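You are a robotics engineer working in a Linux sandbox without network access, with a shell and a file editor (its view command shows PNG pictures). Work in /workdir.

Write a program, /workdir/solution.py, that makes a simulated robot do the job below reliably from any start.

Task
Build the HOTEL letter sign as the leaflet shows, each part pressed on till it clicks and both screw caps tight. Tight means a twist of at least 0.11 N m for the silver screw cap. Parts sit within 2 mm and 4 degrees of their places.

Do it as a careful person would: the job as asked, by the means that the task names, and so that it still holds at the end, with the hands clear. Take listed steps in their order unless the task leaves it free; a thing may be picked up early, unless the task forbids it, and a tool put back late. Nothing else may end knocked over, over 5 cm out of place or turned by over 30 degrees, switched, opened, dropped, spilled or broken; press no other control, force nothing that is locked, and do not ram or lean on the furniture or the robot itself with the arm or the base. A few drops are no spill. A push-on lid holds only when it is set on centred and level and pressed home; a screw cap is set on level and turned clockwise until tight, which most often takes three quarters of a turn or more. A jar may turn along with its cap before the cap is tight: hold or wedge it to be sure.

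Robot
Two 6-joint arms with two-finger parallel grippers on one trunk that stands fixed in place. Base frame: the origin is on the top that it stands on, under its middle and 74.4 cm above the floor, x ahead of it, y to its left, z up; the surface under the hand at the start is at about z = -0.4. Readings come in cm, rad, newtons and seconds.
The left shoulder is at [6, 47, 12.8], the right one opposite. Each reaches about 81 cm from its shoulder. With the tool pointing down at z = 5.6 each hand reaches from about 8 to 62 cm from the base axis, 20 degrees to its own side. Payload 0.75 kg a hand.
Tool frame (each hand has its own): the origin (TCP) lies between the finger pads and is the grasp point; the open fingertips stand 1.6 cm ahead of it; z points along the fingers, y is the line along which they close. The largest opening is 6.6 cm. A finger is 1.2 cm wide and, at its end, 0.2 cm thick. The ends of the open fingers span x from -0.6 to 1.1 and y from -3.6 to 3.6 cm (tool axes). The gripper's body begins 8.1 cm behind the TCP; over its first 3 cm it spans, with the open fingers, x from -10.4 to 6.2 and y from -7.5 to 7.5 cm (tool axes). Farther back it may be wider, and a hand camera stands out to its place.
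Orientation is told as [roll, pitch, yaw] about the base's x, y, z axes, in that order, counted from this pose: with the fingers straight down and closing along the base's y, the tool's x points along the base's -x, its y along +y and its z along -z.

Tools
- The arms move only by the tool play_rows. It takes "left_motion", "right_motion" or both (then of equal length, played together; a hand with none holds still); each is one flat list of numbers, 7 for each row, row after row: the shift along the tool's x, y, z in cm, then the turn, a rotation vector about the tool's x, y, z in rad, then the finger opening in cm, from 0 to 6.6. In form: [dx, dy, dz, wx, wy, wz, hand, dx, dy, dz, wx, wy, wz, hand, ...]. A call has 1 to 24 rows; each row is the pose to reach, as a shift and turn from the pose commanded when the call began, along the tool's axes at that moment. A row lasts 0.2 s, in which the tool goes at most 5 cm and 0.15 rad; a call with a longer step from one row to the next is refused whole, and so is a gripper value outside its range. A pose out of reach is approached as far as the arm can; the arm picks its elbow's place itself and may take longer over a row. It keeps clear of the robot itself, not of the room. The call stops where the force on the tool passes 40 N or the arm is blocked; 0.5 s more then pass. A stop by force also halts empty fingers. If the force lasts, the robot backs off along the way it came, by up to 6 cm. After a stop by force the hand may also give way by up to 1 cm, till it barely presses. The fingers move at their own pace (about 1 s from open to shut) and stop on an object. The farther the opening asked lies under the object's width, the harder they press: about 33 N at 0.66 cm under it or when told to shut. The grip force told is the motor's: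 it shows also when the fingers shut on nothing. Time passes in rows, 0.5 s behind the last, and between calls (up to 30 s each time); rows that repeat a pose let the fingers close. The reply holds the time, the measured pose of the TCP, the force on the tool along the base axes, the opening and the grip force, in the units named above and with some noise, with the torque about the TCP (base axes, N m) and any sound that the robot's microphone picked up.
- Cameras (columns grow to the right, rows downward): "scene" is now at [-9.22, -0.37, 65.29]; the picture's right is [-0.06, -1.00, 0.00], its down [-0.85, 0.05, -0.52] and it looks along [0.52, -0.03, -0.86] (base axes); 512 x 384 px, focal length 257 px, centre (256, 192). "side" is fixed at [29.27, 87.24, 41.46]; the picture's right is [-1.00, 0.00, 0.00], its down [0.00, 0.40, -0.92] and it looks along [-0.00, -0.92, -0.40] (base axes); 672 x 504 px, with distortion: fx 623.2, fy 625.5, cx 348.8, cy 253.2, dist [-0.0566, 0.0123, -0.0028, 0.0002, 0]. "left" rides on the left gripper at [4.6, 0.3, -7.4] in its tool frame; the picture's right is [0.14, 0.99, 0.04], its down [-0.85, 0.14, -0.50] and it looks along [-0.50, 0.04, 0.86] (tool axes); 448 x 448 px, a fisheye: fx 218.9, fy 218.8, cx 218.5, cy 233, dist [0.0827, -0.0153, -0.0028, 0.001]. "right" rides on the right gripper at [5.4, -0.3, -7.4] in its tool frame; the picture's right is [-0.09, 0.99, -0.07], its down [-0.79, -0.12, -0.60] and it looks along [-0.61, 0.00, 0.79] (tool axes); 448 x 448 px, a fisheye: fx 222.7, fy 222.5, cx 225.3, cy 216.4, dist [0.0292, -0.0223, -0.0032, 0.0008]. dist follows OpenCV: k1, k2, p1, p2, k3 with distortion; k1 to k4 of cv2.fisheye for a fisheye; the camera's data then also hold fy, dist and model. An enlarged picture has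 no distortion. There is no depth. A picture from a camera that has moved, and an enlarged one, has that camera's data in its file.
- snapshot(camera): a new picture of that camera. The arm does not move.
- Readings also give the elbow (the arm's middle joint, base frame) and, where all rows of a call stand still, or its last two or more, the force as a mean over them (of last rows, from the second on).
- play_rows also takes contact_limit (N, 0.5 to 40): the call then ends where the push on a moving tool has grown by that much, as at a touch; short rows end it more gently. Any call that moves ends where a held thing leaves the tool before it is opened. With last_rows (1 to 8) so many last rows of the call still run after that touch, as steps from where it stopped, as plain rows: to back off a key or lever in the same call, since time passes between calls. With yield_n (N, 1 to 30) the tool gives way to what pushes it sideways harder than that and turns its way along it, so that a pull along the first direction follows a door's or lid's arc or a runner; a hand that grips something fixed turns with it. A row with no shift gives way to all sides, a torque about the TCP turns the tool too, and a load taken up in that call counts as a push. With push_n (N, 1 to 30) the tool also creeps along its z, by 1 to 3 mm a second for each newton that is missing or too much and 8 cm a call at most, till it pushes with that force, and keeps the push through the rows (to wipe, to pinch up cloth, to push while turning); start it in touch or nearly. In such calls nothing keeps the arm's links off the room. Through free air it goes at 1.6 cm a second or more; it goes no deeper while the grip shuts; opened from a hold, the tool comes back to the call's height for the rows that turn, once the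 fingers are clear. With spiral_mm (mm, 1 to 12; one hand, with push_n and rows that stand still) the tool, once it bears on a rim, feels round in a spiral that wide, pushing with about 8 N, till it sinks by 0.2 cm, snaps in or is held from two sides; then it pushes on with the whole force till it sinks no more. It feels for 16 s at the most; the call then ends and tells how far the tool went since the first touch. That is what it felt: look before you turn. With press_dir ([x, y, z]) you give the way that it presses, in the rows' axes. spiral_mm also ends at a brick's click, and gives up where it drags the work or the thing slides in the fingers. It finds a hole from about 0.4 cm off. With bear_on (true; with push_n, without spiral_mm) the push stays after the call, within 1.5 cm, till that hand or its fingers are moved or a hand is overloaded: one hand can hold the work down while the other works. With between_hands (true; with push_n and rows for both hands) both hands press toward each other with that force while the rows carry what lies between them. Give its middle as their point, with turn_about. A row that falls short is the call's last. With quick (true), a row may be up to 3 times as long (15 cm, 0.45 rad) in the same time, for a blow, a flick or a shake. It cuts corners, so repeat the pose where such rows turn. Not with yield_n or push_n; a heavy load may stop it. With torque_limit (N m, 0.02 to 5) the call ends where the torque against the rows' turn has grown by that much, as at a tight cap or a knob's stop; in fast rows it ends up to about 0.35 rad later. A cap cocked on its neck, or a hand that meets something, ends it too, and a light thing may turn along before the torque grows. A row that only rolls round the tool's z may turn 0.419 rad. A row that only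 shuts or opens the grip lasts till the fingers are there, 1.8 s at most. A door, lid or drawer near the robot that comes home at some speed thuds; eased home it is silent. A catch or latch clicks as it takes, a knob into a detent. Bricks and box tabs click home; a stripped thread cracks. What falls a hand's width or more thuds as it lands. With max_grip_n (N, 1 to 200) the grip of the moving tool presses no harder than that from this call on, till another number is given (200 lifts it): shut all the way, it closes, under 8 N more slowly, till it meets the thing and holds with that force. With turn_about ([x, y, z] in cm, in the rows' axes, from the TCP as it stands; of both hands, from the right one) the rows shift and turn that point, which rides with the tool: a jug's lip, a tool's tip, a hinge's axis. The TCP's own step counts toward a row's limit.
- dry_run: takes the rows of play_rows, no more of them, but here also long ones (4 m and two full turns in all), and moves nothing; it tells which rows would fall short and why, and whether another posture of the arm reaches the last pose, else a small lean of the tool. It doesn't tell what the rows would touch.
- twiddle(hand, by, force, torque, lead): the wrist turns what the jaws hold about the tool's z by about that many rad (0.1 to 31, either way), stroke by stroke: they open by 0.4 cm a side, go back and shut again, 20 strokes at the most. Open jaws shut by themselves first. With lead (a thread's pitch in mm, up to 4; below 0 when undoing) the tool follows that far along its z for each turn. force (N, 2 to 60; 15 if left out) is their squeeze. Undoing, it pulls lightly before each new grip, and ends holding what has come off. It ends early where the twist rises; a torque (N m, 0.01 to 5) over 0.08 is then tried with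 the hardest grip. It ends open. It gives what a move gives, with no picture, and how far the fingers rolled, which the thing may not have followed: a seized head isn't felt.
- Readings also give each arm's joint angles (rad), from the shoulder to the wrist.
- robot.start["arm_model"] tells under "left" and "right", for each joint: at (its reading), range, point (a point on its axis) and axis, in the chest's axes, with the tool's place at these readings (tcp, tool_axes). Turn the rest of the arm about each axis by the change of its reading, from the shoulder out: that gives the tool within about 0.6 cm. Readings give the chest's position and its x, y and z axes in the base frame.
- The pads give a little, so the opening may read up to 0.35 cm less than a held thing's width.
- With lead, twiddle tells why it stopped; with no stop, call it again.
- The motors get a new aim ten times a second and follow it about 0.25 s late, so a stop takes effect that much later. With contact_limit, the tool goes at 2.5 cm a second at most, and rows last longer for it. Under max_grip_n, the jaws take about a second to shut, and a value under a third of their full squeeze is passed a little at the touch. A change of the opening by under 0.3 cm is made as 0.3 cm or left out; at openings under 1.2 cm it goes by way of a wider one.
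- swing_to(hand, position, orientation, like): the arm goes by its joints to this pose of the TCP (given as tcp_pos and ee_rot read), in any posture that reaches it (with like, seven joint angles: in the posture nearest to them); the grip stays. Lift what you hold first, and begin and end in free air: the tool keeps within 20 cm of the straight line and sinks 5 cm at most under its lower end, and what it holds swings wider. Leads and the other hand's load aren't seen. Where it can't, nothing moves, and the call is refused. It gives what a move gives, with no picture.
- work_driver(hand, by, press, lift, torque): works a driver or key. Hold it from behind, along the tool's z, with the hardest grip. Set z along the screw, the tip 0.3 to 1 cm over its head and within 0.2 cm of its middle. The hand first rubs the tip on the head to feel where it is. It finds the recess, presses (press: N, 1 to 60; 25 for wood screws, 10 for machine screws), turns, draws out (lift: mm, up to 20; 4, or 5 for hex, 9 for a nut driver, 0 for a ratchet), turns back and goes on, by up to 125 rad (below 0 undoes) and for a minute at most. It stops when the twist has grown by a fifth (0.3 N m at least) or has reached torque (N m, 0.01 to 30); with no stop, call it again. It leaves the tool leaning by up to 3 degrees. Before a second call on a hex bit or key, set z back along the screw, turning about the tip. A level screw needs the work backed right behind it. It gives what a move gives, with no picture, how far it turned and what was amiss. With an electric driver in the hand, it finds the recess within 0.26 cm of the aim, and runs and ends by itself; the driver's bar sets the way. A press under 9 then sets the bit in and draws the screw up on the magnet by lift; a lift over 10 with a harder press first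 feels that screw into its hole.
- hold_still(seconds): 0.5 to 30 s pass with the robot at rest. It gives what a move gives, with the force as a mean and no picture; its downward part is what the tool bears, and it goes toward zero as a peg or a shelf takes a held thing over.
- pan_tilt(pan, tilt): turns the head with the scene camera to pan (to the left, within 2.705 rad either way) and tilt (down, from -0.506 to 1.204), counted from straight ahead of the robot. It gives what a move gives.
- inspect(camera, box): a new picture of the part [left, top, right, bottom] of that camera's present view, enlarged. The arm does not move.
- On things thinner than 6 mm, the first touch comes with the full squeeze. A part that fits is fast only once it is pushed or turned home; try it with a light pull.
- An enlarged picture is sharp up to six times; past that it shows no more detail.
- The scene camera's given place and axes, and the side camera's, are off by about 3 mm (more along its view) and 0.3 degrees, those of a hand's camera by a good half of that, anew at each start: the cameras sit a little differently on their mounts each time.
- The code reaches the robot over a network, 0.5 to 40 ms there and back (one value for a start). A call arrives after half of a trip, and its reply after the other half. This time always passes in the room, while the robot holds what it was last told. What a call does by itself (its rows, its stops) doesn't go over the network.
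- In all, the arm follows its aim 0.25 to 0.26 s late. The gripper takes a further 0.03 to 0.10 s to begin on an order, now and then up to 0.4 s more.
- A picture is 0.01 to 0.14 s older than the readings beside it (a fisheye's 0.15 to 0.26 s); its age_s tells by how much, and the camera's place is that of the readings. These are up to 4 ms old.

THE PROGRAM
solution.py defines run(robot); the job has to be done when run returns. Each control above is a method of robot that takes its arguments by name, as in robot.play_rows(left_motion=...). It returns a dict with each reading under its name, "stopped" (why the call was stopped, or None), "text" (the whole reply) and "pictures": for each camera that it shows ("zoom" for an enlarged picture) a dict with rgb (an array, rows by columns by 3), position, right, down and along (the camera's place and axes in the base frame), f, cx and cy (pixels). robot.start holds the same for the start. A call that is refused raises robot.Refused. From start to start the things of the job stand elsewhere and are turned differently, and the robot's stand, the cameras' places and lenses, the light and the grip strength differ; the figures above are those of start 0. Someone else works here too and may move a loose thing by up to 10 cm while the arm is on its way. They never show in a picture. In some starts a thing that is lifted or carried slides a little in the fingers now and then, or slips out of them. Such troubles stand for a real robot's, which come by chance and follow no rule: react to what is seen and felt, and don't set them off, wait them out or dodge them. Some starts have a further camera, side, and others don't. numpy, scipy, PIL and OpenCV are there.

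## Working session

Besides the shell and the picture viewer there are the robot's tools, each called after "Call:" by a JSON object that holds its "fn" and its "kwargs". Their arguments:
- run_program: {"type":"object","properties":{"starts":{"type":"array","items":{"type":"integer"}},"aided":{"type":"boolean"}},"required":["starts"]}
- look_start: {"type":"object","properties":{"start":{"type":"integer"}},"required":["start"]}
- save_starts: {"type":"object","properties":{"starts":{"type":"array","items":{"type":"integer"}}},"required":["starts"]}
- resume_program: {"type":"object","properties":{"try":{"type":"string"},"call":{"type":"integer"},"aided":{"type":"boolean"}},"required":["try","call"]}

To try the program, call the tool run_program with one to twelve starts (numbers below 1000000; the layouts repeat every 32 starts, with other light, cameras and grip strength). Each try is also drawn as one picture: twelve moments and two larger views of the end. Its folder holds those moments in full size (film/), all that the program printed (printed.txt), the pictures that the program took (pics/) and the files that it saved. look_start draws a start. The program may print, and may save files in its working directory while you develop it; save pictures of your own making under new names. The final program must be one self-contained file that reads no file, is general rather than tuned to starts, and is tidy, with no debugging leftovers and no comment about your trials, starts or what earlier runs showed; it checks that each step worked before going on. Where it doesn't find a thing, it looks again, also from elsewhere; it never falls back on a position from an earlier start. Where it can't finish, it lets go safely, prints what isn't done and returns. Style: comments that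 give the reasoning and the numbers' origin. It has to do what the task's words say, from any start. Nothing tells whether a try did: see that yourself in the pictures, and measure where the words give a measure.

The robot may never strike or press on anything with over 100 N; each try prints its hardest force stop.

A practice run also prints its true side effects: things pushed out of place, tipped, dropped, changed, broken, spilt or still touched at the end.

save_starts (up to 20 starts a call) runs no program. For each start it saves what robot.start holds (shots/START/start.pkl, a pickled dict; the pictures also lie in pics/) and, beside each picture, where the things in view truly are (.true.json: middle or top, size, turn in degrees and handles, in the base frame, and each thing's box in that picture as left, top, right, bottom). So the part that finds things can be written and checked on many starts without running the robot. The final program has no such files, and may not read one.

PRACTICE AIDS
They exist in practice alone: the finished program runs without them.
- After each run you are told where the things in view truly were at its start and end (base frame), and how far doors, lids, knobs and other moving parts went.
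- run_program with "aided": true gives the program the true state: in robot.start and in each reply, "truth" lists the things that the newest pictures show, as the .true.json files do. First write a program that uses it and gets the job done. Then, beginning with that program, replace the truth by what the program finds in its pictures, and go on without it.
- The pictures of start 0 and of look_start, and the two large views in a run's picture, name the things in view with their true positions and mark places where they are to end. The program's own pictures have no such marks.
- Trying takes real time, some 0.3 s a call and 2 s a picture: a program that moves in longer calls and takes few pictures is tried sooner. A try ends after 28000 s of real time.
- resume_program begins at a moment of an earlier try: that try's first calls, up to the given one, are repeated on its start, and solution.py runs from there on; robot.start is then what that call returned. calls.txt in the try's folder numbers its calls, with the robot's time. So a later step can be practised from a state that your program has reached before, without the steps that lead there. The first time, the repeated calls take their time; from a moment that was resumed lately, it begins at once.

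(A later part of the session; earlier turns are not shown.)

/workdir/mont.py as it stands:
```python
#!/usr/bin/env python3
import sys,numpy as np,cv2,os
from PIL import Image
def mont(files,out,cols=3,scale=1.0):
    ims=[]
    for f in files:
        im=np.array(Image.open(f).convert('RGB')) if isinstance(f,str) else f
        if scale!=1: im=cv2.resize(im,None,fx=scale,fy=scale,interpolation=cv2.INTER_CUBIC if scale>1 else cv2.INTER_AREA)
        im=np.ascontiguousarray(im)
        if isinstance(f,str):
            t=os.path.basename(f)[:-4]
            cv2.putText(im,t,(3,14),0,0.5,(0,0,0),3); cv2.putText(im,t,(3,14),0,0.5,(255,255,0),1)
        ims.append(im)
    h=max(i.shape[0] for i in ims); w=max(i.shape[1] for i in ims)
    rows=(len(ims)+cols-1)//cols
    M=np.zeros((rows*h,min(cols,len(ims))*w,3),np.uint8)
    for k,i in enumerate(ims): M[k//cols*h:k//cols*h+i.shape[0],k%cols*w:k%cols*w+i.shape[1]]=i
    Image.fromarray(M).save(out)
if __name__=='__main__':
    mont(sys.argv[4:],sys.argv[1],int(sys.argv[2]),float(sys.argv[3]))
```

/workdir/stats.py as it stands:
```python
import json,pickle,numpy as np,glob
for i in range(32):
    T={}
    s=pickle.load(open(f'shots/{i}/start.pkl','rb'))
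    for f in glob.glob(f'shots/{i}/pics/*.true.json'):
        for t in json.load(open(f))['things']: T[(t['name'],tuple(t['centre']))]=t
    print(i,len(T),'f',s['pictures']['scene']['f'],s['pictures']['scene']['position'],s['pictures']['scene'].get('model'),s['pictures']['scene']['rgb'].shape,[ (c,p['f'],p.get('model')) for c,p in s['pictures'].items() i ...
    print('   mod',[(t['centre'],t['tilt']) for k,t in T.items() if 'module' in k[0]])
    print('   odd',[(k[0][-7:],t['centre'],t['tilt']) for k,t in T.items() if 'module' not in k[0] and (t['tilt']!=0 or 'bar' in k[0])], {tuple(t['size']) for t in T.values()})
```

View /workdir/v/sc1.png

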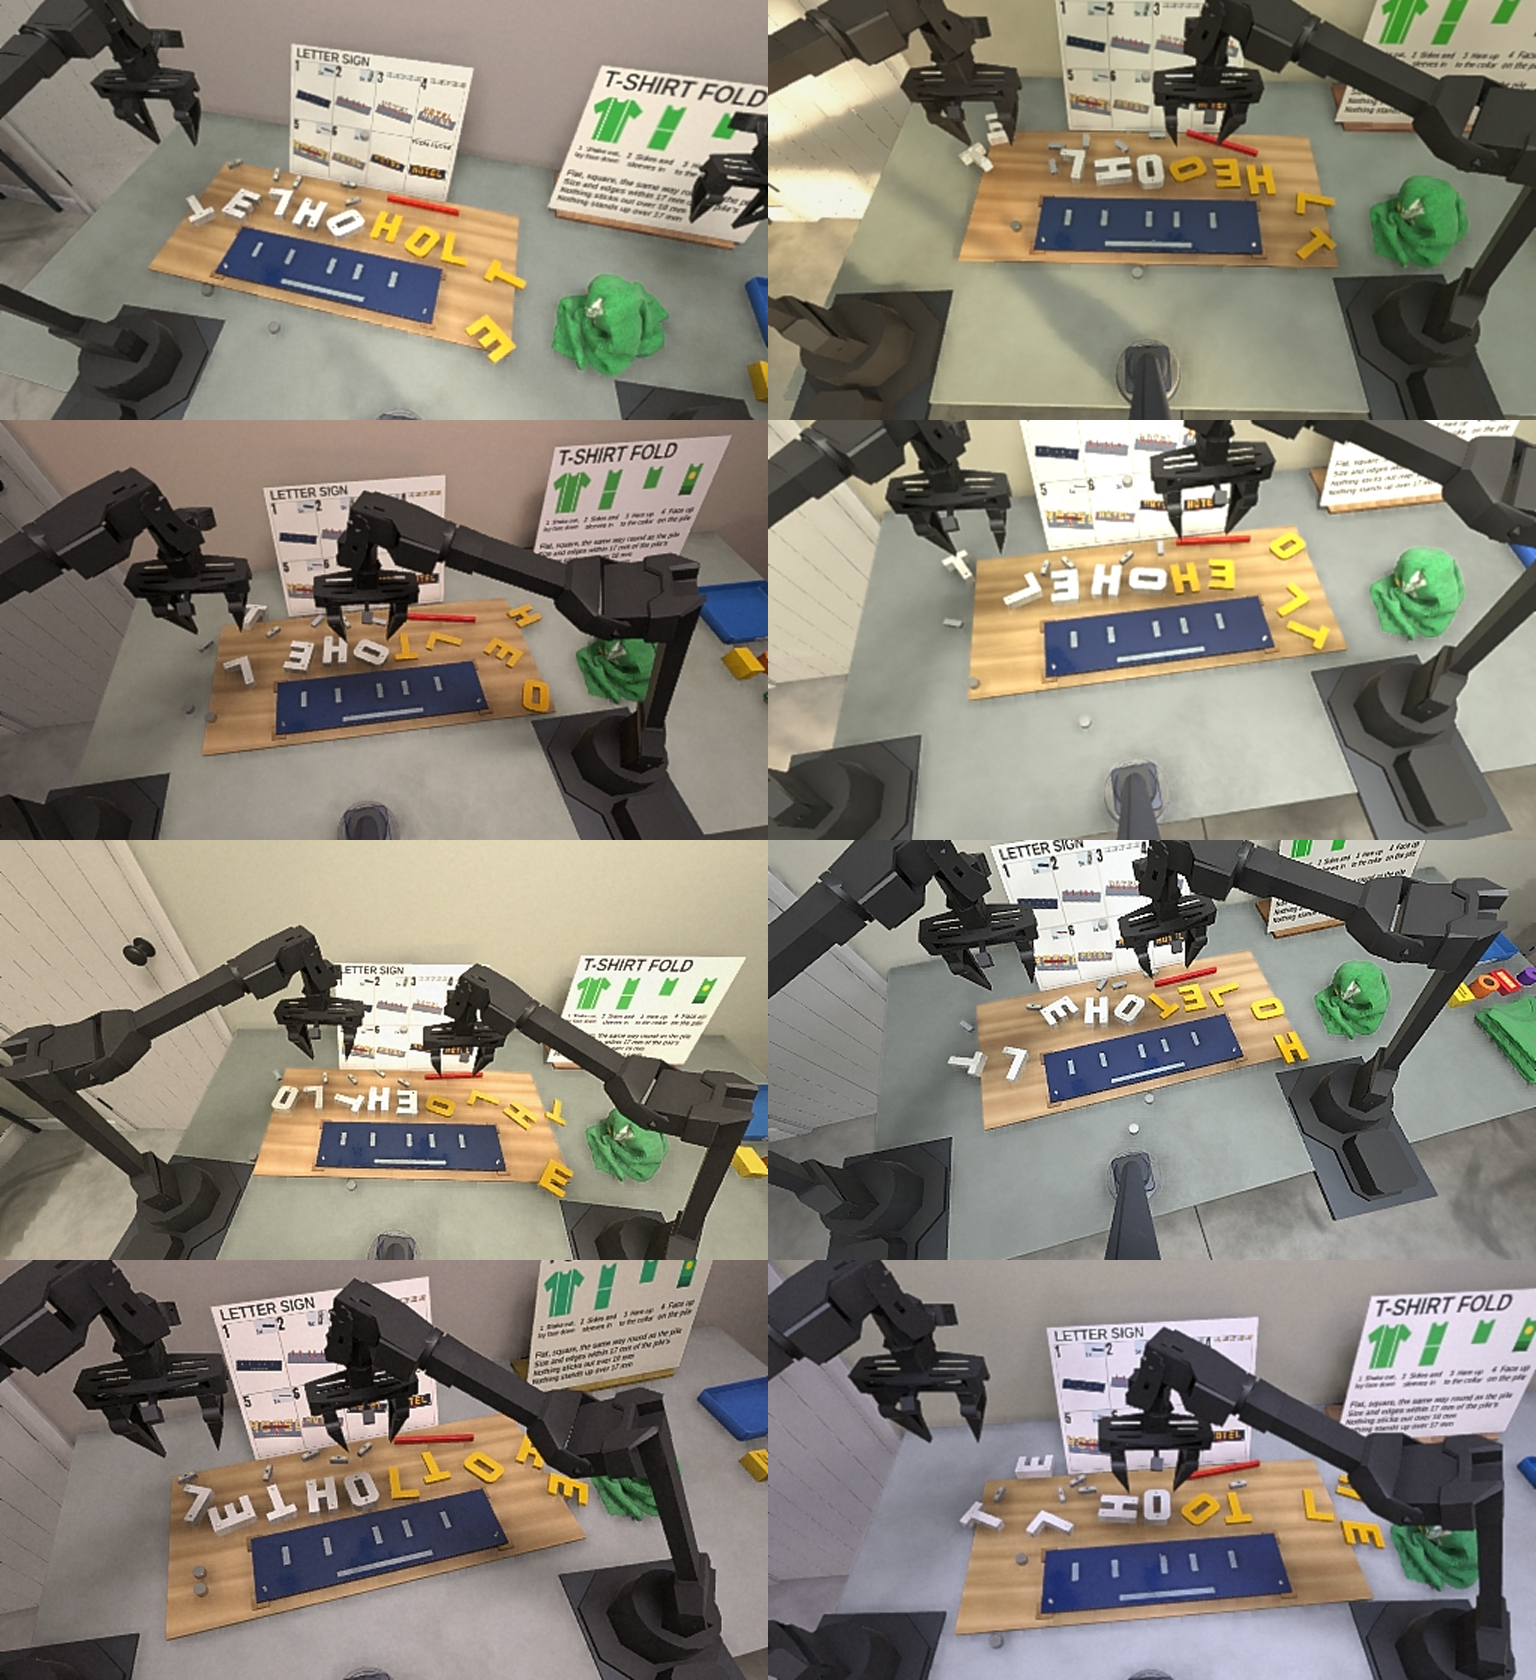

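View /workdir/v/sc2.png

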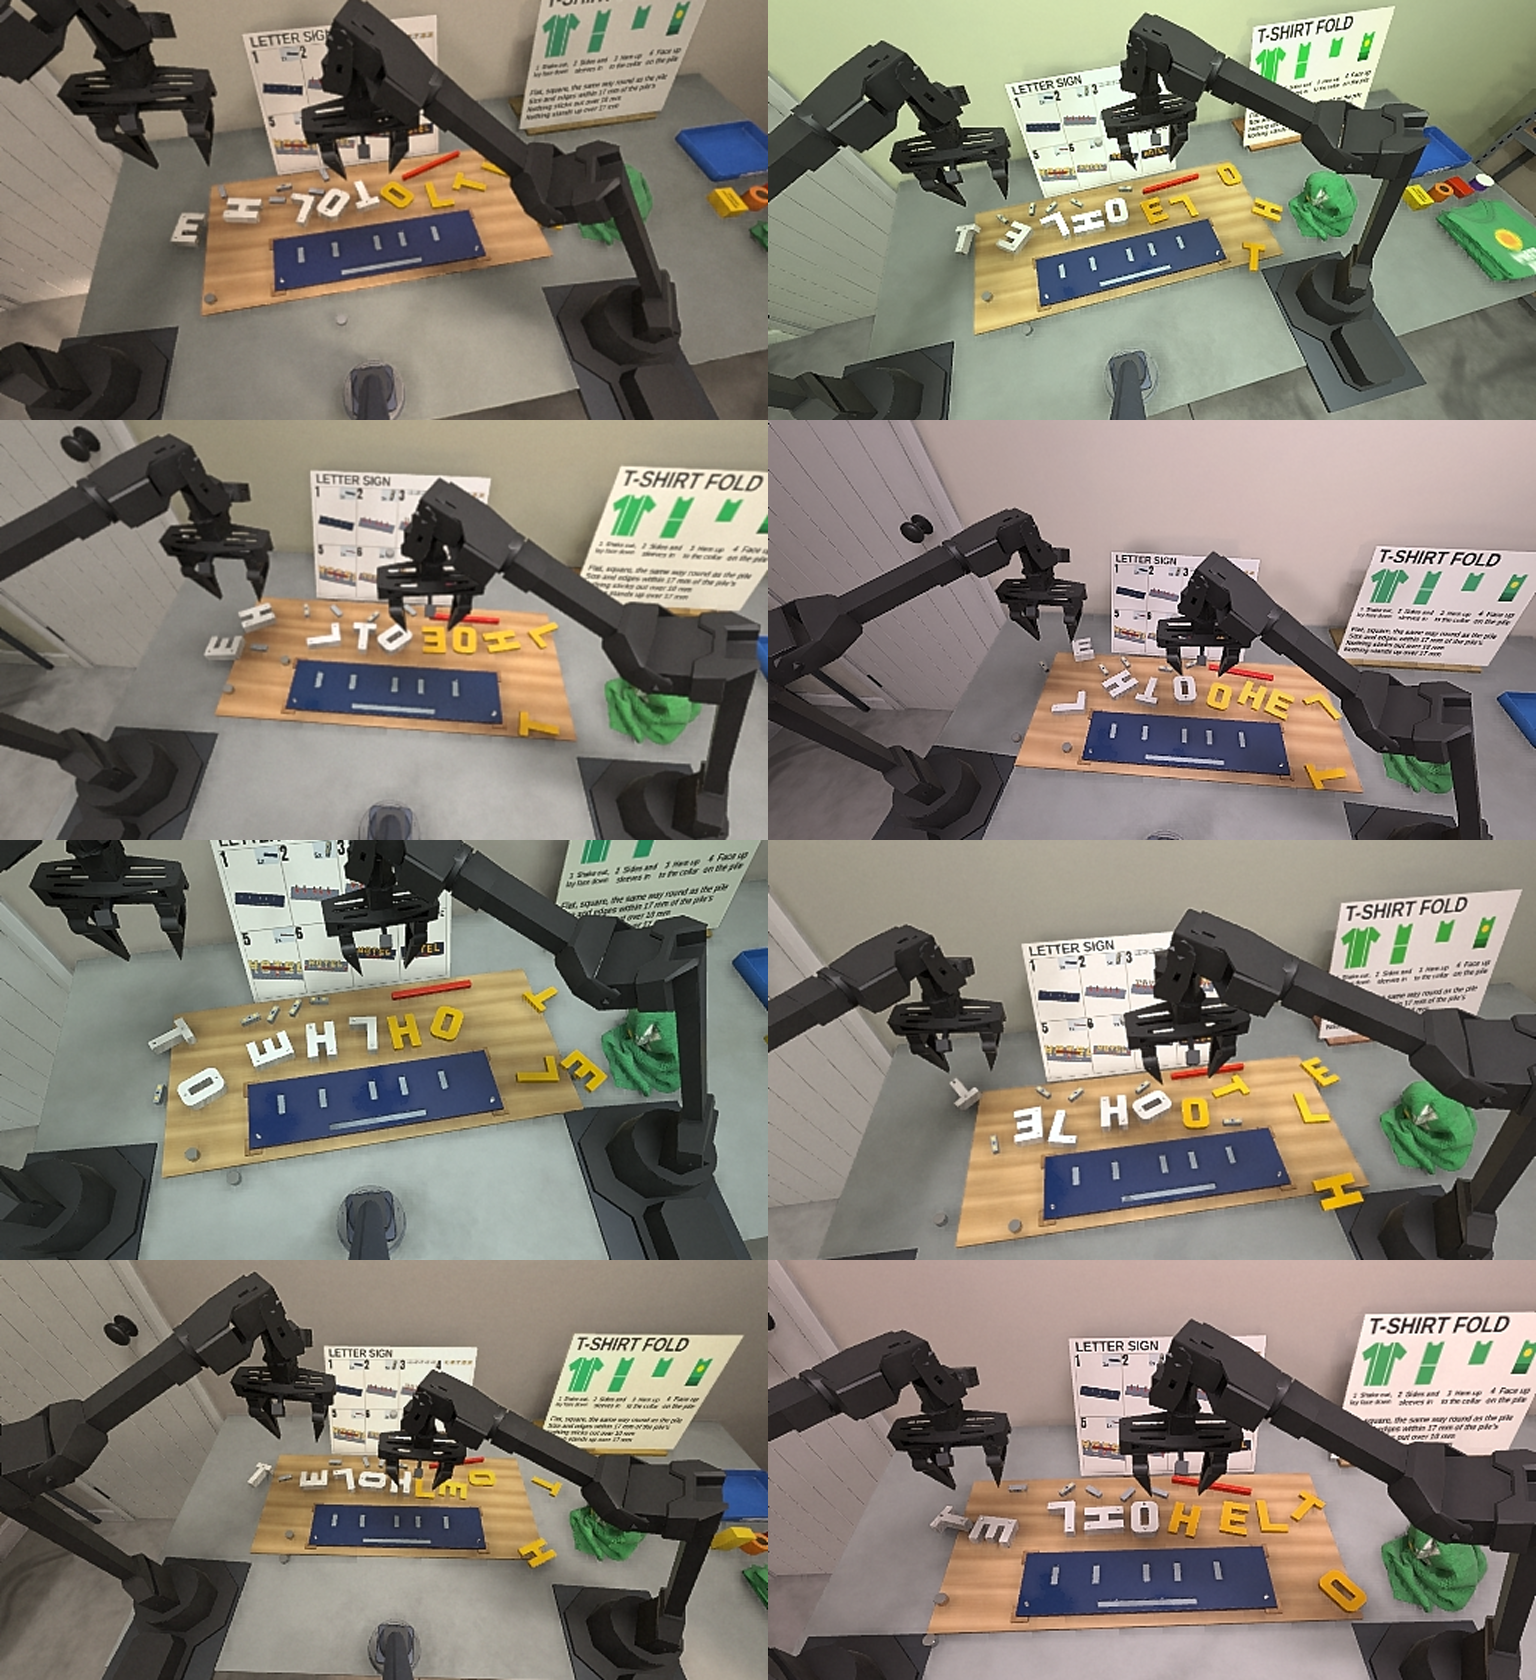

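View /workdir/v/sc3.png

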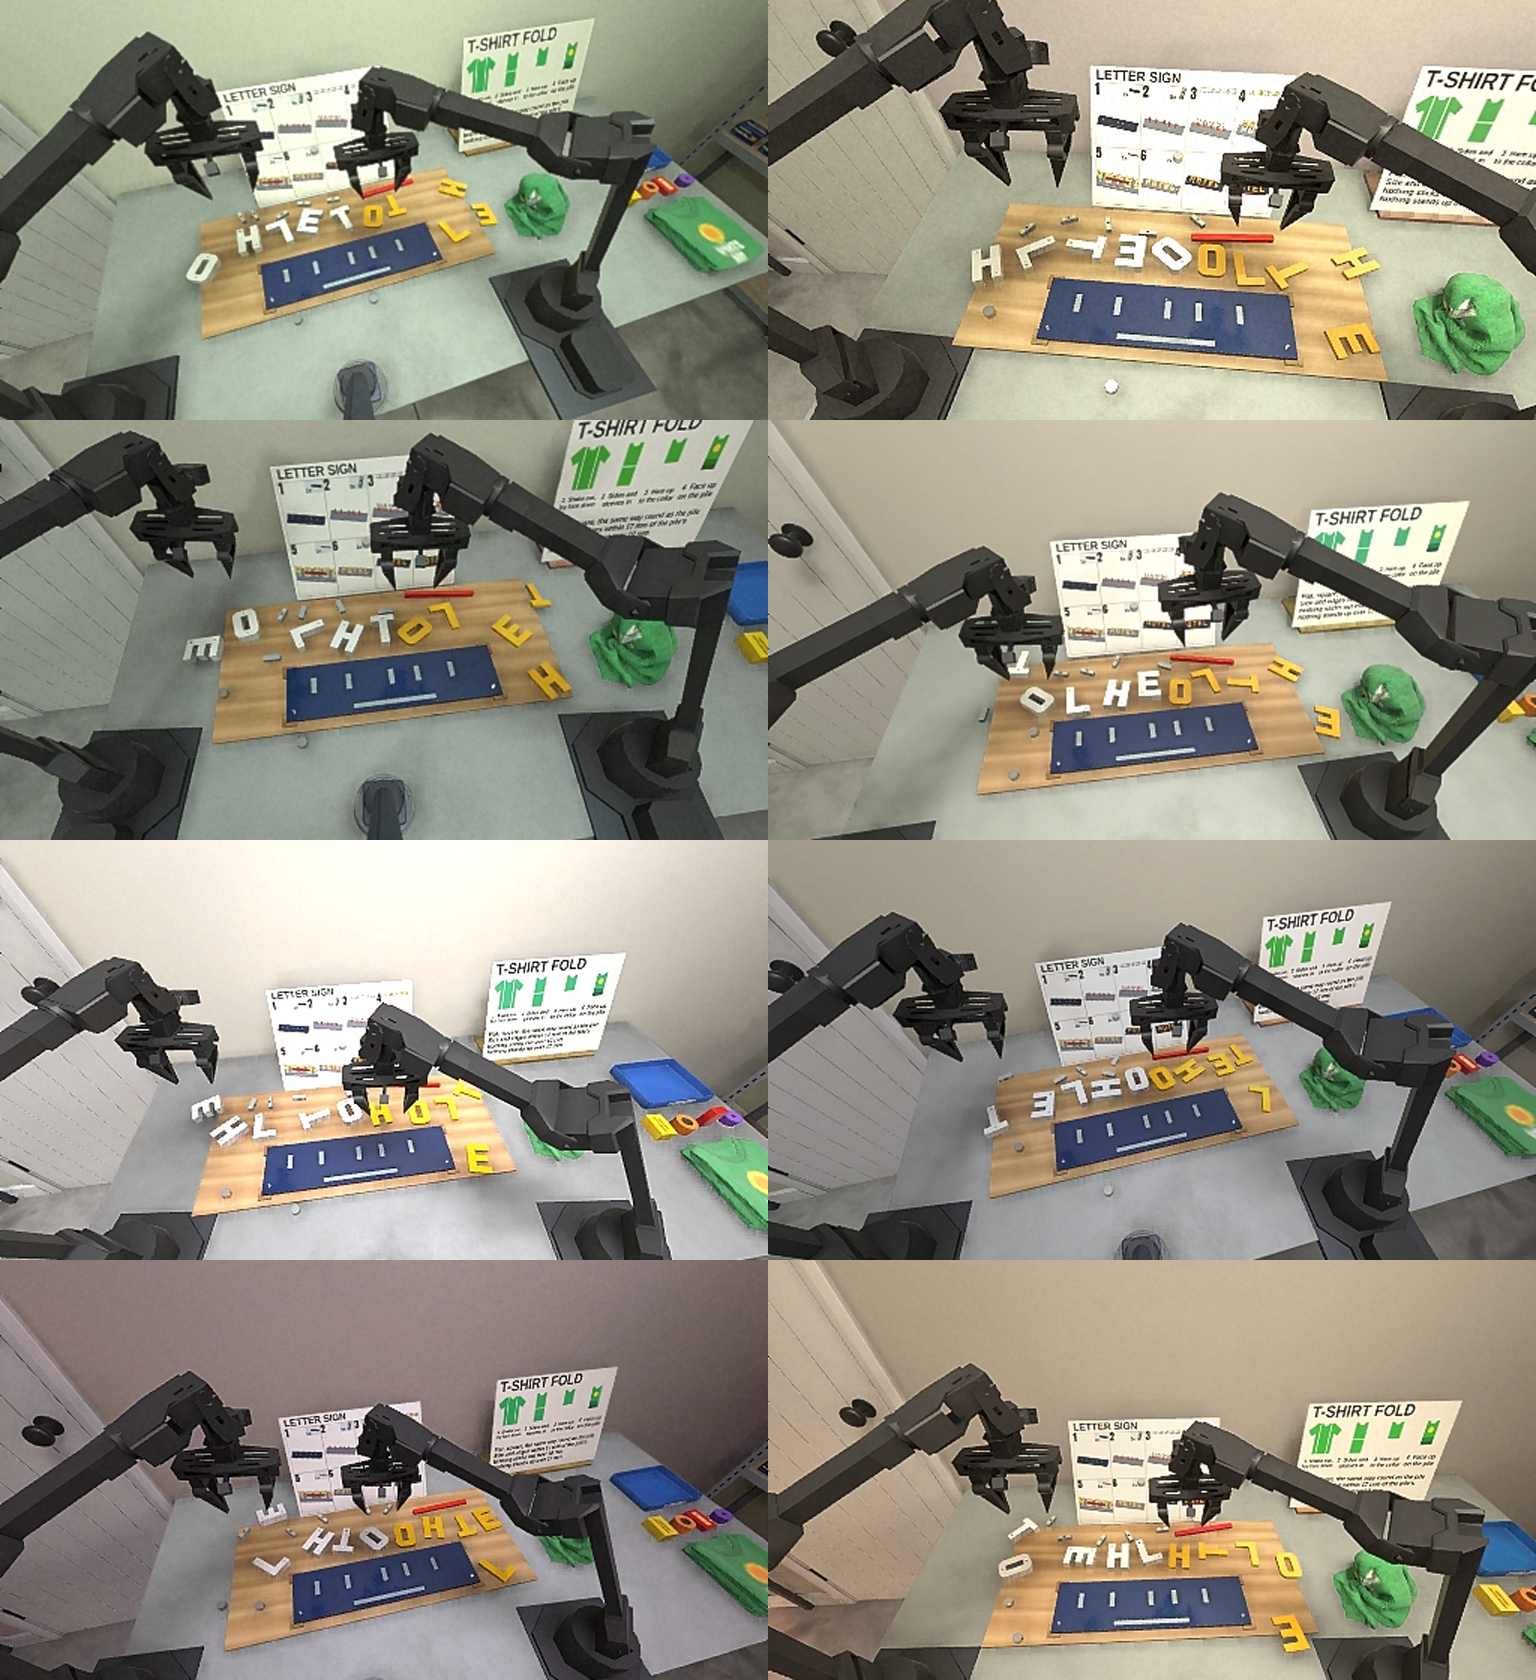

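```bash
cd /workdir; df -h . | tail -1
cat > solution.py <<'EOF'
import numpy as np, time, pickle
def run(robot):
    log=[]; t0=time.time()
    def call(n,**k):
        t=time.time(); r=getattr(robot,n)(**k)
        q={a:b for a,b in r.items() if a not in('pictures',)}
        q['pictures']={c:{a:b for a,b in p.items() if a!='rgb'} for c,p in r.get('pictures',{}).items()}
        log.append((n,k,q,time.time()-t)); return r
    call('swing_to',hand='right',position=[25,-47,26],orientation=[0,0,0])
    call('swing_to',hand='left',position=[25,47,26],orientation=[0,0,0])
    call('pan_tilt',pan=0,tilt=1.0)
    p=call('snapshot',camera='scene')['pictures']['scene']
    R=np.array([p['right'],p['down'],p['along']])
    def px(P):
        c=(np.array(P,float)-p['position'])@R.T; return c[:,:2]/c[:,2:]*p['f']+[p['cx'],p['cy']]
    z=min(6,1150/p['f']); w,h=512/z,384/z
    u=px([[62,56,3],[62,-52,3],[8,36,0],[8,-36,0],[25,50,0],[25,-50,0]])
    lo,hi=u.min(0),u.max(0)
    nx,ny=int(np.ceil((hi[0]-lo[0])/w)),int(np.ceil((hi[1]-lo[1])/h))
    for y in np.linspace(lo[1],hi[1]-h,ny):
        for x in np.linspace(lo[0],hi[0]-w,nx):
            call('inspect',camera='scene',box=[x,y,x+w,y+h])
    for hand,s in(('left',1),('right',-1)):
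        for pos,ori in (([28,12*s,14],[0,0,0]),([42,14*s,13],[0,0,0]),([40,30*s,13],[0,0,0.8*s])):
            call('swing_to',hand=hand,position=pos,orientation=ori)
            call('hold_still',seconds=0.5)
            call('snapshot',camera=hand)
        call('swing_to',hand=hand,position=[25,47*s,26],orientation=[0,0,0])
    pickle.dump(log,open('log.pkl','wb'))
    print(nx,ny,round(t0),round(time.time()-t0))
EOF
```

```text
/dev/vda        252G  1.5G   80G   2% /
```

Call:
{"fn": "run_program", "kwargs": {"starts": [0,1,2,3,7,11,17,30]}}

```text
start 0: the program ran to its end; ended at 23 s after 32 calls; force stops 0; side effects: none; picture: runs/004_start0/film.png
truly, at the start (base frame, cm): grey light module middle [46.6, 34.3, 1.0], turned -18.0 degrees; grey light module middle [42.9, 20.0, 1.1], turned -127.0 degrees; grey light module middle [44.8, 12.8, 1.0], turned 153.0 degrees; grey light module middle [44.3, 6.9, 1.0], turned -95.0 degrees; grey light module middle [45.4, -1.7, 1.0], turned -111.0 degrees; white letter h block middle [38.3, -3.4, 1.7], turned 92.0 degrees; white letter o block middle [32.5, 23.4, 1.7], turned 166.0 degrees; white letter t block middle [37.3, 38.5, 0.8], turned -76.0 degrees; white letter e block middle [36.1, 5.5, 1.7], turned 102.0 degrees; white letter l block middle [36.2, 14.1, 1.7], turned -54.0 degrees; yellow letter h face middle [37.9, -42.2, 0.5], turned -175.0 degrees; yellow letter o face middle [38.3, -11.6, 0.9], turned -89.0 degrees; yellow letter t face middle [24.0, -34.4, 0.9], turned -59.0 degrees; yellow letter e face middle [28.6, -42.5, 0.5], turned 111.0 degrees; yellow letter l face middle [42.5, -21.4, 0.9], turned 94.0 degrees; red light bar middle [48.6, -16.6, 1.2],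 turned 91.0 degrees
truly, at the end (base frame, cm): grey light module middle [46.6, 34.3, 1.0], turned -18.0 degrees; grey light module middle [42.9, 20.0, 1.1], turned -127.0 degrees; grey light module middle [44.8, 12.8, 1.0], turned 153.0 degrees; grey light module middle [44.3, 6.9, 1.0], turned -95.0 degrees; grey light module middle [45.4, -1.7, 1.0], turned -111.0 degrees; white letter h block middle [38.3, -3.4, 1.7], turned 92.0 degrees; white letter o block middle [32.5, 23.4, 1.7], turned 166.0 degrees; white letter t block middle [37.3, 38.5, 0.8], turned -76.0 degrees; white letter e block middle [36.1, 5.5, 1.7], turned 102.0 degrees; white letter l block middle [36.2, 14.1, 1.7], turned -54.0 degrees; yellow letter h face middle [37.9, -42.2, 0.5], turned -175.0 degrees; yellow letter o face middle [38.3, -11.6, 0.9], turned -89.0 degrees; yellow letter t face middle [24.0, -34.4, 0.9], turned -59.0 degrees; yellow letter e face middle [28.6, -42.5, 0.5], turned 111.0 degrees; yellow letter l face middle [42.5, -21.4, 0.9], turned 94.0 degrees; red light bar middle [48.6, -16.6, 1.2], turned 91.0 degrees
4 2 1799070747 22

start 1: the program ran to its end; ended at 24 s after 32 calls; force stops 0; side effects: none; picture: runs/004_start1/film.png
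truly, at the start (base frame, cm): grey light module middle [50.1, 25.4, 1.0], turned 109.0 degrees; grey light module middle [41.7, 15.7, 1.0], turned -76.0 degrees; grey light module middle [46.6, 7.0, 1.0], turned -76.0 degrees; grey light module middle [47.0, 13.5, 1.0], turned -95.0 degrees; grey light module middle [49.9, -8.5, 1.0], turned -135.0 degrees; white letter h block middle [40.9, 2.6, 1.7], turned -53.0 degrees; white letter o block middle [41.4, -6.1, 1.7], turned -73.0 degrees; white letter t block middle [43.6, 30.6, 1.7], turned 82.0 degrees; white letter e block middle [37.0, 22.4, 1.7], turned 176.0 degrees; white letter l block middle [40.5, 9.2, 1.7], turned -95.0 degrees; yellow letter h face middle [38.0, -15.2, 0.9], turned 9.0 degrees; yellow letter o face middle [44.9, -39.7, 0.9], turned -69.0 degrees; yellow letter t face middle [42.3, -31.2, 0.9], turned 108.0 degrees; yellow letter e face middle [41.6, -24.4, 0.9], turned 102.0 degrees; yellow letter l face middle [25.5, -39.8, 0.9], turned -62.0 degrees; red light bar middle [51.2, -21.4, 1.0], turned -94.0 degrees
truly, at the end (base frame, cm): grey light module middle [50.1, 25.4, 1.0], turned 109.0 degrees; grey light module middle [41.7, 15.7, 1.0], turned -76.0 degrees; grey light module middle [46.6, 7.0, 1.0], turned -76.0 degrees; grey light module middle [47.0, 13.5, 1.0], turned -95.0 degrees; grey light module middle [49.9, -8.5, 1.0], turned -135.0 degrees; white letter h block middle [40.9, 2.6, 1.7], turned -53.0 degrees; white letter o block middle [41.4, -6.1, 1.7], turned -73.0 degrees; white letter t block middle [43.6, 30.6, 1.7], turned 82.0 degrees; white letter e block middle [37.0, 22.4, 1.7], turned 176.0 degrees; white letter l block middle [40.5, 9.2, 1.7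], turned -95.0 degrees; yellow letter h face middle [38.0, -15.2, 0.9], turned 9.0 degrees; yellow letter o face middle [44.9, -39.7, 0.9], turned -69.0 degrees; yellow letter t face middle [42.3, -31.2, 0.9], turned 108.0 degrees; yellow letter e face middle [41.6, -24.4, 0.9], turned 102.0 degrees; yellow letter l face middle [25.5, -39.8, 0.9], turned -62.0 degrees; red light bar middle [51.2, -21.4, 1.0], turned -94.0 degrees
4 2 1799070764 19

start 2: the program ran to its end; ended at 24 s after 32 calls; force stops 0; side effects: none; picture: runs/004_start2/film.png
truly, at the start (base frame, cm): grey light module middle [49.6, 26.7, 0.9], turned 20.0 degrees; grey light module middle [50.2, 19.0, 1.1], turned -8.0 degrees; grey light module middle [53.0, 9.7, 0.9], turned -176.0 degrees; grey light module middle [52.8, -0.3, 0.9], turned 93.0 degrees; grey light module middle [51.7, -6.0, 0.9], turned -82.0 degrees; white letter h block middle [42.3, 2.9, 1.6], turned 93.0 degrees; white letter o block middle [42.7, -5.0, 1.6], turned 160.0 degrees; white letter t block middle [39.2, 30.2, 1.6], turned 132.0 degrees; white letter e block middle [42.3, 18.3, 1.6], turned -14.0 degrees; white letter l block middle [41.1, 9.9, 1.6], turned 97.0 degrees; yellow letter h face middle [46.2, -42.9, 0.5], turned 80.0 degrees; yellow letter o face middle [25.5, -39.5, 0.9], turned -105.0 degrees; yellow letter t face middle [41.9, -20.2, 0.9], turned 92.0 degrees; yellow letter e face middle [42.5, -28.7, 0.9], turned 81.0 degrees; yellow letter l face middle [44.5, -11.6, 0.9], turned 98.0 degrees; red light bar middle [51.9, -18.2, 1.2], turned -80.0 degrees
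truly, at the end (base frame, cm): grey light module middle [49.6, 26.7, 0.9], turned 20.0 degrees; grey light module middle [50.2, 19.0, 1.1], turned -8.0 degrees; grey light module middle [53.0, 9.7, 0.9], turned -176.0 degrees; grey light module middle [52.8, -0.3, 0.9], turned 93.0 degrees; grey light module middle [51.7, -6.0, 0.9], turned -82.0 degrees; white letter h block middle [42.3, 2.9, 1.6], turned 93.0 degrees; white letter o block middle [42.7, -5.0, 1.6], turned 160.0 degrees; white letter t block middle [39.2, 30.2, 1.6], turned 132.0 degrees; white letter e block middle [42.3, 18.3, 1.6], turned -14.0 degrees; white letter l block middle [41.1, 9.9, 1.6], turned 97.0 degrees; yellow letter h face middle [46.2, -42.9, 0.5], turned 80.0 degrees; yellow letter o face middle [25.5, -39.5, 0.9], turned -105.0 degrees; yellow letter t face middle [41.9, -20.2, 0.9], turned 92.0 degrees; yellow letter e face middle [42.5, -28.7, 0.9], turned 81.0 degrees; yellow letter l face middle [44.5, -11.6, 0.9], turned 98.0 degrees; red light bar middle [51.9, -18.2, 1.2], turned -80.0 degrees
4 2 1799070768 19

start 3: the program ran to its end; ended at 23 s after 32 calls; force stops 0; side effects: none; picture: runs/004_start3/film.png
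truly, at the start (base frame, cm): grey light module middle [51.7, 33.0, 0.8], turned -18.0 degrees; grey light module middle [50.9, 20.5, 0.8], turned 17.0 degrees; grey light module middle [50.6, 13.9, 0.8], turned 136.0 degrees; grey light module middle [48.6, 6.7, 0.8], turned 91.0 degrees; grey light module middle [49.7, 3.0, 0.8], turned -156.0 degrees; white letter h block middle [40.1, 27.5, 1.4], turned 98.0 degrees; white letter o block middle [40.2, 9.4, 1.4], turned -108.0 degrees; white letter t block middle [34.9, 36.6, 1.4], turned -64.0 degrees; white letter e block middle [42.5, 19.0, 1.4], turned -98.0 degrees; white letter l block middle [39.4, 1.4, 1.4], turned 84.0 degrees; yellow letter h face middle [36.1, -32.3, 0.6], turned 67.0 degrees; yellow letter o face middle [39.7, -6.0, 0.6], turned -110.0 degrees; yellow letter t face middle [38.4, -22.2, 0.6], turned 132.0 degrees; yellow letter e face middle [22.8, -36.0, 0.6], turned -51.0 degrees; yellow letter l face middle [40.0, -13.4, 0.6], turned -97.0 degrees; red light bar middle [47.6, -9.4, 0.7], turned -87.0 degrees
truly, at the end (base frame, cm): grey light module middle [51.7, 33.0, 0.8], turned -18.0 degrees; grey light module middle [50.9, 20.5, 0.8], turned 17.0 degrees; grey light module middle [50.6, 13.9, 0.8], turned 136.0 degrees; grey light module middle [48.6, 6.7, 0.8], turned 91.0 degrees; grey light module middle [49.7, 3.0, 0.8], turned -156.0 degrees; white letter h block middle [40.1, 27.5, 1.4], turned 98.0 degrees; white letter o block middle [40.2, 9.4, 1.4], turned -108.0 degrees; white letter t block middle [34.9, 36.6, 1.4], turned -64.0 degrees; white letter e block middle [42.5, 19.0, 1.4], turned -98.0 degrees; white letter l block middle [39.4, 1.4, 1.4],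 turned 84.0 degrees; yellow letter h face middle [36.1, -32.3, 0.6], turned 67.0 degrees; yellow letter o face middle [39.7, -6.0, 0.6], turned -110.0 degrees; yellow letter t face middle [38.4, -22.2, 0.6], turned 132.0 degrees; yellow letter e face middle [22.8, -36.0, 0.6], turned -51.0 degrees; yellow letter l face middle [40.0, -13.4, 0.6], turned -97.0 degrees; red light bar middle [47.6, -9.4, 0.7], turned -87.0 degrees
4 2 1799070749 22

start 7: the program ran to its end; ended at 24 s after 32 calls; force stops 0; side effects: none; picture: runs/004_start7/film.png
truly, at the start (base frame, cm): grey light module middle [53.5, 33.4, 1.2], turned 80.0 degrees; grey light module middle [48.6, 21.5, 1.4], turned -122.0 degrees; grey light module middle [49.9, 15.6, 1.4], turned 18.0 degrees; grey light module middle [49.5, 6.8, 1.4], turned 0.0 degrees; grey light module middle [47.6, 1.4, 1.4], turned 168.0 degrees; white letter h block middle [42.2, 7.9, 2.0], turned 68.0 degrees; white letter o block middle [41.0, 15.8, 2.0], turned 81.0 degrees; white letter t block middle [55.9, 26.5, 1.7], turned 119.0 degrees; white letter e block middle [40.2, -1.9, 2.0], turned 91.0 degrees; white letter l block middle [40.5, 24.7, 2.0], turned -102.0 degrees; yellow letter h face middle [41.5, -26.7, 1.2], turned 37.0 degrees; yellow letter o face middle [45.0, -18.1, 1.2], turned 146.0 degrees; yellow letter t face middle [43.9, -37.4, 1.2], turned -77.0 degrees; yellow letter e face middle [39.8, -9.4, 1.2], turned -89.0 degrees; yellow letter l face middle [25.4, -32.9, 1.2], turned -103.0 degrees; red light bar middle [50.8, -17.1, 1.6], turned 92.0 degrees
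truly, at the end (base frame, cm): grey light module middle [53.5, 33.4, 1.2], turned 80.0 degrees; grey light module middle [48.6, 21.5, 1.4], turned -122.0 degrees; grey light module middle [49.9, 15.6, 1.4], turned 18.0 degrees; grey light module middle [49.5, 6.8, 1.4], turned 0.0 degrees; grey light module middle [47.6, 1.4, 1.4], turned 168.0 degrees; white letter h block middle [42.2, 7.9, 2.0], turned 68.0 degrees; white letter o block middle [41.0, 15.8, 2.0], turned 81.0 degrees; white letter t block middle [55.9, 26.5, 1.7], turned 119.0 degrees; white letter e block middle [40.2, -1.9, 2.0], turned 91.0 degrees; white letter l block middle [40.5, 24.7, 2.0], turned -102.0 degrees; yellow letter h face middle [41.5, -26.7, 1.2], turned 37.0 degrees; yellow letter o face middle [45.0, -18.1, 1.2], turned 146.0 degrees; yellow letter t face middle [43.9, -37.4, 1.2], turned -77.0 degrees; yellow letter e face middle [39.8, -9.4, 1.2], turned -89.0 degrees; yellow letter l face middle [25.4, -32.9, 1.2], turned -103.0 degrees; red light bar middle [50.8, -17.1, 1.6], turned 92.0 degrees
4 2 1799070751 22

start 11: the program ran to its end; ended at 23 s after 32 calls; force stops 0; side effects: none; picture: runs/004_start11/film.png
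truly, at the start (base frame, cm): grey light module middle [39.6, 31.6, 0.1], turned 160.0 degrees; grey light module middle [50.1, 12.2, 1.1], turned 71.0 degrees; grey light module middle [50.5, 7.2, 1.1], turned -56.0 degrees; grey light module middle [51.5, -13.3, 0.9], turned -110.0 degrees; grey light module middle [49.9, -5.5, 1.1], turned 41.0 degrees; white letter h block middle [43.6, -0.5, 1.6], turned 76.0 degrees; white letter o block middle [42.3, -9.0, 1.6], turned 165.0 degrees; white letter t block middle [53.4, 30.1, 0.8], turned -63.0 degrees; white letter e block middle [43.7, 8.3, 1.6], turned 87.0 degrees; white letter l block middle [44.4, 17.5, 1.6], turned 20.0 degrees; yellow letter h face middle [42.1, -16.9, 0.8], turned 89.0 degrees; yellow letter o face middle [47.1, -41.4, 0.8], turned 26.0 degrees; yellow letter t face middle [24.8, -37.8, 0.8], turned 141.0 degrees; yellow letter e face middle [41.9, -24.9, 0.8], turned 76.0 degrees; yellow letter l face middle [33.0, -36.7, 0.8], turned 24.0 degrees; red light bar middle [51.4, -25.5, 1.2], turned 84.0 degrees
truly, at the end (base frame, cm): grey light module middle [39.6, 31.6, 0.1], turned 160.0 degrees; grey light module middle [50.1, 12.2, 1.1], turned 71.0 degrees; grey light module middle [50.5, 7.2, 1.1], turned -56.0 degrees; grey light module middle [51.5, -13.3, 0.9], turned -110.0 degrees; grey light module middle [49.9, -5.5, 1.1], turned 41.0 degrees; white letter h block middle [43.6, -0.5, 1.6], turned 76.0 degrees; white letter o block middle [42.3, -9.0, 1.6], turned 165.0 degrees; white letter t block middle [53.4, 30.1, 0.8], turned -63.0 degrees; white letter e block middle [43.7, 8.3, 1.6], turned 87.0 degrees; white letter l block middle [44.4, 17.5, 1.6], turned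 20.0 degrees; yellow letter h face middle [42.1, -16.9, 0.8], turned 89.0 degrees; yellow letter o face middle [47.1, -41.4, 0.8], turned 26.0 degrees; yellow letter t face middle [24.8, -37.8, 0.8], turned 141.0 degrees; yellow letter e face middle [41.9, -24.9, 0.8], turned 76.0 degrees; yellow letter l face middle [33.0, -36.7, 0.8], turned 24.0 degrees; red light bar middle [51.4, -25.5, 1.2], turned 84.0 degrees
4 2 1799070768 19

start 17: the program ran to its end; ended at 23 s after 32 calls; force stops 0; side effects: none; picture: runs/004_start17/film.png
truly, at the start (base frame, cm): grey light module middle [47.2, 25.3, 1.1], turned -53.0 degrees; grey light module middle [48.7, 17.3, 1.1], turned -100.0 degrees; grey light module middle [48.0, 12.2, 1.1], turned -137.0 degrees; grey light module middle [47.9, 5.3, 1.1], turned -44.0 degrees; grey light module middle [49.7, -8.8, 1.1], turned 166.0 degrees; white letter h block middle [39.9, 3.0, 1.7], turned 2.0 degrees; white letter o block middle [41.7, -4.9, 1.7], turned -91.0 degrees; white letter t block middle [42.8, 34.7, 1.3], turned -104.0 degrees; white letter e block middle [39.9, 21.8, 1.7], turned 53.0 degrees; white letter l block middle [40.4, 11.6, 1.7], turned 104.0 degrees; yellow letter h face middle [33.2, -45.1, 0.6], turned 145.0 degrees; yellow letter o face middle [47.9, -39.7, 0.9], turned 95.0 degrees; yellow letter t face middle [20.0, -35.3, 0.9], turned -114.0 degrees; yellow letter e face middle [40.2, -14.9, 0.9], turned -82.0 degrees; yellow letter l face middle [39.4, -23.0, 0.9], turned 98.0 degrees; red light bar middle [48.3, -22.0, 1.2], turned 97.0 degrees
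truly, at the end (base frame, cm): grey light module middle [47.2, 25.3, 1.1], turned -53.0 degrees; grey light module middle [48.7, 17.3, 1.1], turned -100.0 degrees; grey light module middle [48.0, 12.2, 1.1], turned -137.0 degrees; grey light module middle [47.9, 5.3, 1.1], turned -44.0 degrees; grey light module middle [49.7, -8.8, 1.1], turned 166.0 degrees; white letter h block middle [39.9, 3.0, 1.7], turned 2.0 degrees; white letter o block middle [41.7, -4.9, 1.7], turned -91.0 degrees; white letter t block middle [42.8, 34.7, 1.3], turned -104.0 degrees; white letter e block middle [39.9, 21.8, 1.7], turned 53.0 degrees; white letter l block middle [40.4, 11.6, 1.7], turned 104.0 degrees; yellow letter h face middle [33.2, -45.1, 0.6], turned 145.0 degrees; yellow letter o face middle [47.9, -39.7, 0.9], turned 95.0 degrees; yellow letter t face middle [20.0, -35.3, 0.9], turned -114.0 degrees; yellow letter e face middle [40.2, -14.9, 0.9], turned -82.0 degrees; yellow letter l face middle [39.4, -23.0, 0.9], turned 98.0 degrees; red light bar middle [48.3, -22.0, 1.2], turned 97.0 degrees
4 2 1799070768 18

start 30: the program ran to its end; ended at 23 s after 32 calls; force stops 0; side effects: none; picture: runs/004_start30/film.png
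truly, at the start (base frame, cm): grey light module middle [47.3, 32.6, 1.1], turned -119.0 degrees; grey light module middle [45.7, 19.3, 1.1], turned 134.0 degrees; grey light module middle [49.8, 10.4, 1.1], turned 132.0 degrees; grey light module middle [51.3, -9.4, 1.1], turned -128.0 degrees; grey light module middle [52.0, -3.2, 1.1], turned -77.0 degrees; white letter h block middle [40.9, 11.2, 1.7], turned 57.0 degrees; white letter o block middle [40.0, -4.1, 1.7], turned 130.0 degrees; white letter t block middle [40.5, 4.0, 1.7], turned 78.0 degrees; white letter e block middle [53.5, 25.7, 1.4], turned 21.0 degrees; white letter l block middle [35.8, 23.5, 1.7], turned -37.0 degrees; yellow letter h face middle [42.7, -21.7, 0.9], turned 84.0 degrees; yellow letter o face middle [40.9, -13.0, 0.9], turned -90.0 degrees; yellow letter t face middle [42.4, -30.6, 0.9], turned 98.0 degrees; yellow letter e face middle [43.9, -38.5, 0.9], turned -76.0 degrees; yellow letter l face middle [27.8, -35.4, 0.9], turned -53.0 degrees; red light bar middle [50.6, -25.8, 1.0], turned -82.0 degrees
truly, at the end (base frame, cm): grey light module middle [47.3, 32.6, 1.1], turned -119.0 degrees; grey light module middle [45.7, 19.3, 1.1], turned 134.0 degrees; grey light module middle [49.8, 10.4, 1.1], turned 132.0 degrees; grey light module middle [51.3, -9.4, 1.1], turned -128.0 degrees; grey light module middle [52.0, -3.2, 1.1], turned -77.0 degrees; white letter h block middle [40.9, 11.2, 1.7], turned 57.0 degrees; white letter o block middle [40.0, -4.1, 1.7], turned 130.0 degrees; white letter t block middle [40.5, 4.0, 1.7], turned 78.0 degrees; white letter e block middle [53.5, 25.7, 1.4], turned 21.0 degrees; white letter l block middle [35.8, 23.5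, 1.7], turned -37.0 degrees; yellow letter h face middle [42.7, -21.7, 0.9], turned 84.0 degrees; yellow letter o face middle [40.9, -13.0, 0.9], turned -90.0 degrees; yellow letter t face middle [42.4, -30.6, 0.9], turned 98.0 degrees; yellow letter e face middle [43.9, -38.5, 0.9], turned -76.0 degrees; yellow letter l face middle [27.8, -35.4, 0.9], turned -53.0 degrees; red light bar middle [50.6, -25.8, 1.0], turned -82.0 degrees
4 2 1799070750 22
```

```bash
cd /workdir; ls runs; cat runs/*/printed.txt | tail -8
```

```text
003_start0
004_start0
004_start1
004_start11
004_start17
004_start2
004_start3
004_start30
004_start7
4 2 1799070747 22
4 2 1799070764 19
4 2 1799070768 19
4 2 1799070768 18
4 2 1799070768 19
4 2 1799070749 22
4 2 1799070750 22
4 2 1799070751 22
```

```bash
cd /workdir; cat > dev.py <<'EOF'
import json,glob,pickle,numpy as np,cv2,os
from PIL import Image
from mont import mont
np.set_printoptions(precision=3,suppress=True,linewidth=170)
def pic(path):
    path=path[:-4] if path.endswith('.png') else path
    d=json.load(open(path+'.json'))
    for k in('position','right','down','along','dist'):
        if k in d: d[k]=np.array(d[k],float)
    d['rgb']=np.array(Image.open(path+'.png').convert('RGB')); d['path']=path; return d
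def truth(start):
    T={}
    for f in sorted(glob.glob(f'/workdir/shots/{start}/pics/*.true.json')):
        for t in json.load(open(f))['things']: T[(t['name'],tuple(t['centre']))]=t
    return list(T.values())
def save(n,im): Image.fromarray(np.clip(im,0,255).astype(np.uint8)).save('/workdir/v/'+n+'.png')
def stitch(tiles):
    cx=max(t['cx'] for t in tiles); cy=max(t['cy'] for t in tiles)
    W=int(max(cx-t['cx'] for t in tiles))+512; H=int(max(cy-t['cy'] for t in tiles))+384
    acc=np.zeros((H,W,4),np.float32)
    for t in tiles:
        M=np.float32([[1,0,cx-t['cx']],[0,1,cy-t['cy']]])
        acc+=cv2.warpAffine(np.dstack([t['rgb'],np.ones((384,512))]).astype(np.float32),M,(W,H))
    d=dict(tiles[0]); d.update(cx=cx,cy=cy,rgb=(acc[...,:3]/np.maximum(acc[...,3:],1e-6)).astype(np.uint8)); return d
EOF
python3 -c "
from dev import *
L=pickle.load(open('runs/004_start17/log.pkl','rb'))
for n,k,q,t in L[:18]: print(n,round(t,2),[(c,p['f'],p['cx'],p['cy']) for c,p in q['pictures'].items()])
print(L[-3][2])
ims=[stitch([pic(f) for f in sorted(glob.glob(f'runs/004_start{s}/pics/*zoom.png'))])['rgb'] for s in (17,11)]
mont(ims,'v/a.png',1,1.0)
mont([f for s in (1,11) for f in sorted(glob.glob(f'runs/004_start{s}/pics/0[1-9]*[tt].png'))],'v/b.png',3,1.1)
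"
```

```text
swing_to 1.02 []
swing_to 0.86 []
pan_tilt 0.5 []
snapshot 0.36 [('scene', 199.6, 256.0, 192.0)]
inspect 0.36 [('zoom', 1149.8, 783.3, 327.9)]
inspect 0.37 [('zoom', 1149.8, 432.5, 327.9)]
inspect 0.45 [('zoom', 1149.8, 81.8, 327.9)]
inspect 0.49 [('zoom', 1149.8, -269.0, 327.9)]
inspect 0.27 [('zoom', 1149.8, 783.3, 5.4)]
inspect 0.32 [('zoom', 1149.8, 432.5, 5.4)]
inspect 0.34 [('zoom', 1149.8, 81.8, 5.4)]
inspect 0.31 [('zoom', 1149.8, -269.0, 5.4)]
swing_to 1.02 []
hold_still 0.47 []
snapshot 0.62 [('left', 223.0, 221.6, 216.2)]
swing_to 0.6 []
hold_still 0.44 []
snapshot 0.65 [('left', 223.0, 221.6, 216.2)]
{'stopped': None, 'text': 't: 21.2\nleft_tcp_pos: [25.07, 46.9, 25.77]\nleft_ee_rot: [0.002, 0.009, -0.003]\nleft_contact_force: [0.9, -1.5, 2.1]\nleft_mean force: [2.18, -0.76, 1.66]\nleft_ft_torque: [0.0, -0.04, 0.03]\nleft_gripper_width: 6.6\nleft_grasp_force: 0.1\nleft_joint angles: [0.009, -0.545, 0.0, 1.976, -0.002, 1.721, 0.003]\nleft_elbow: [-4.49, 47.12, 41.5]\nright_tcp_pos: [39.89, -29.87, 12.01]\nright_ee_rot: [-0.028, 0.009, -0.794]\nright_contact_force: [3.9, 2.0, 0.8]\nright_mean force: [3.59, 2.16, 0.01]\nright_ft_torque: [0.0, 0.03, 0.0]\nright_gripper_width: 6.6\nright_grasp_force: 0.1\nright_joint angles: [0.468, 0.143, 0.0, 1.756, 0.002, 1.272, 1.26]\nright_elbow: [15.1, -42.39, 41.7]\nchest position: [0.0, 0.0, 12.81]\nchest axes: [[1.0, 0.0, 0.0], [0.0, 1.0, 0.0], [0.0, 0.0, 1.0]]\nhead pan, tilt: [-0.002, 0.998]', 't': 21.2, 'left_tcp_pos': [25.07, 46.9, 25.77], 'left_ee_rot': [0.002, 0.009, -0.003], 'left_contact_force': [0.9, -1.5, 2.1], 'left_mean force': [2.18, -0.76, 1.66], 'left_ft_torque': [0.0, -0.04, 0.03], 'left_gripper_width': 6.6, 'left_grasp_force': 0.1, 'left_joint angles': [0.009, -0.545, 0.0, 1.976, -0.002, 1.721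, 0.003], 'left_elbow': [-4.49, 47.12, 41.5], 'right_tcp_pos': [39.89, -29.87, 12.01], 'right_ee_rot': [-0.028, 0.009, -0.794], 'right_contact_force': [3.9, 2.0, 0.8], 'right_mean force': [3.59, 2.16, 0.01], 'right_ft_torque': [0.0, 0.03, 0.0], 'right_gripper_width': 6.6, 'right_grasp_force': 0.1, 'right_joint angles': [0.468, 0.143, 0.0, 1.756, 0.002, 1.272, 1.26], 'right_elbow': [15.1, -42.39, 41.7], 'chest position': [0.0, 0.0, 12.81], 'chest axes': [[1.0, 0.0, 0.0], [0.0, 1.0, 0.0], [0.0, 0.0, 1.0]], 'head pan, tilt': [-0.002, 0.998], 'pictures': {}}
```

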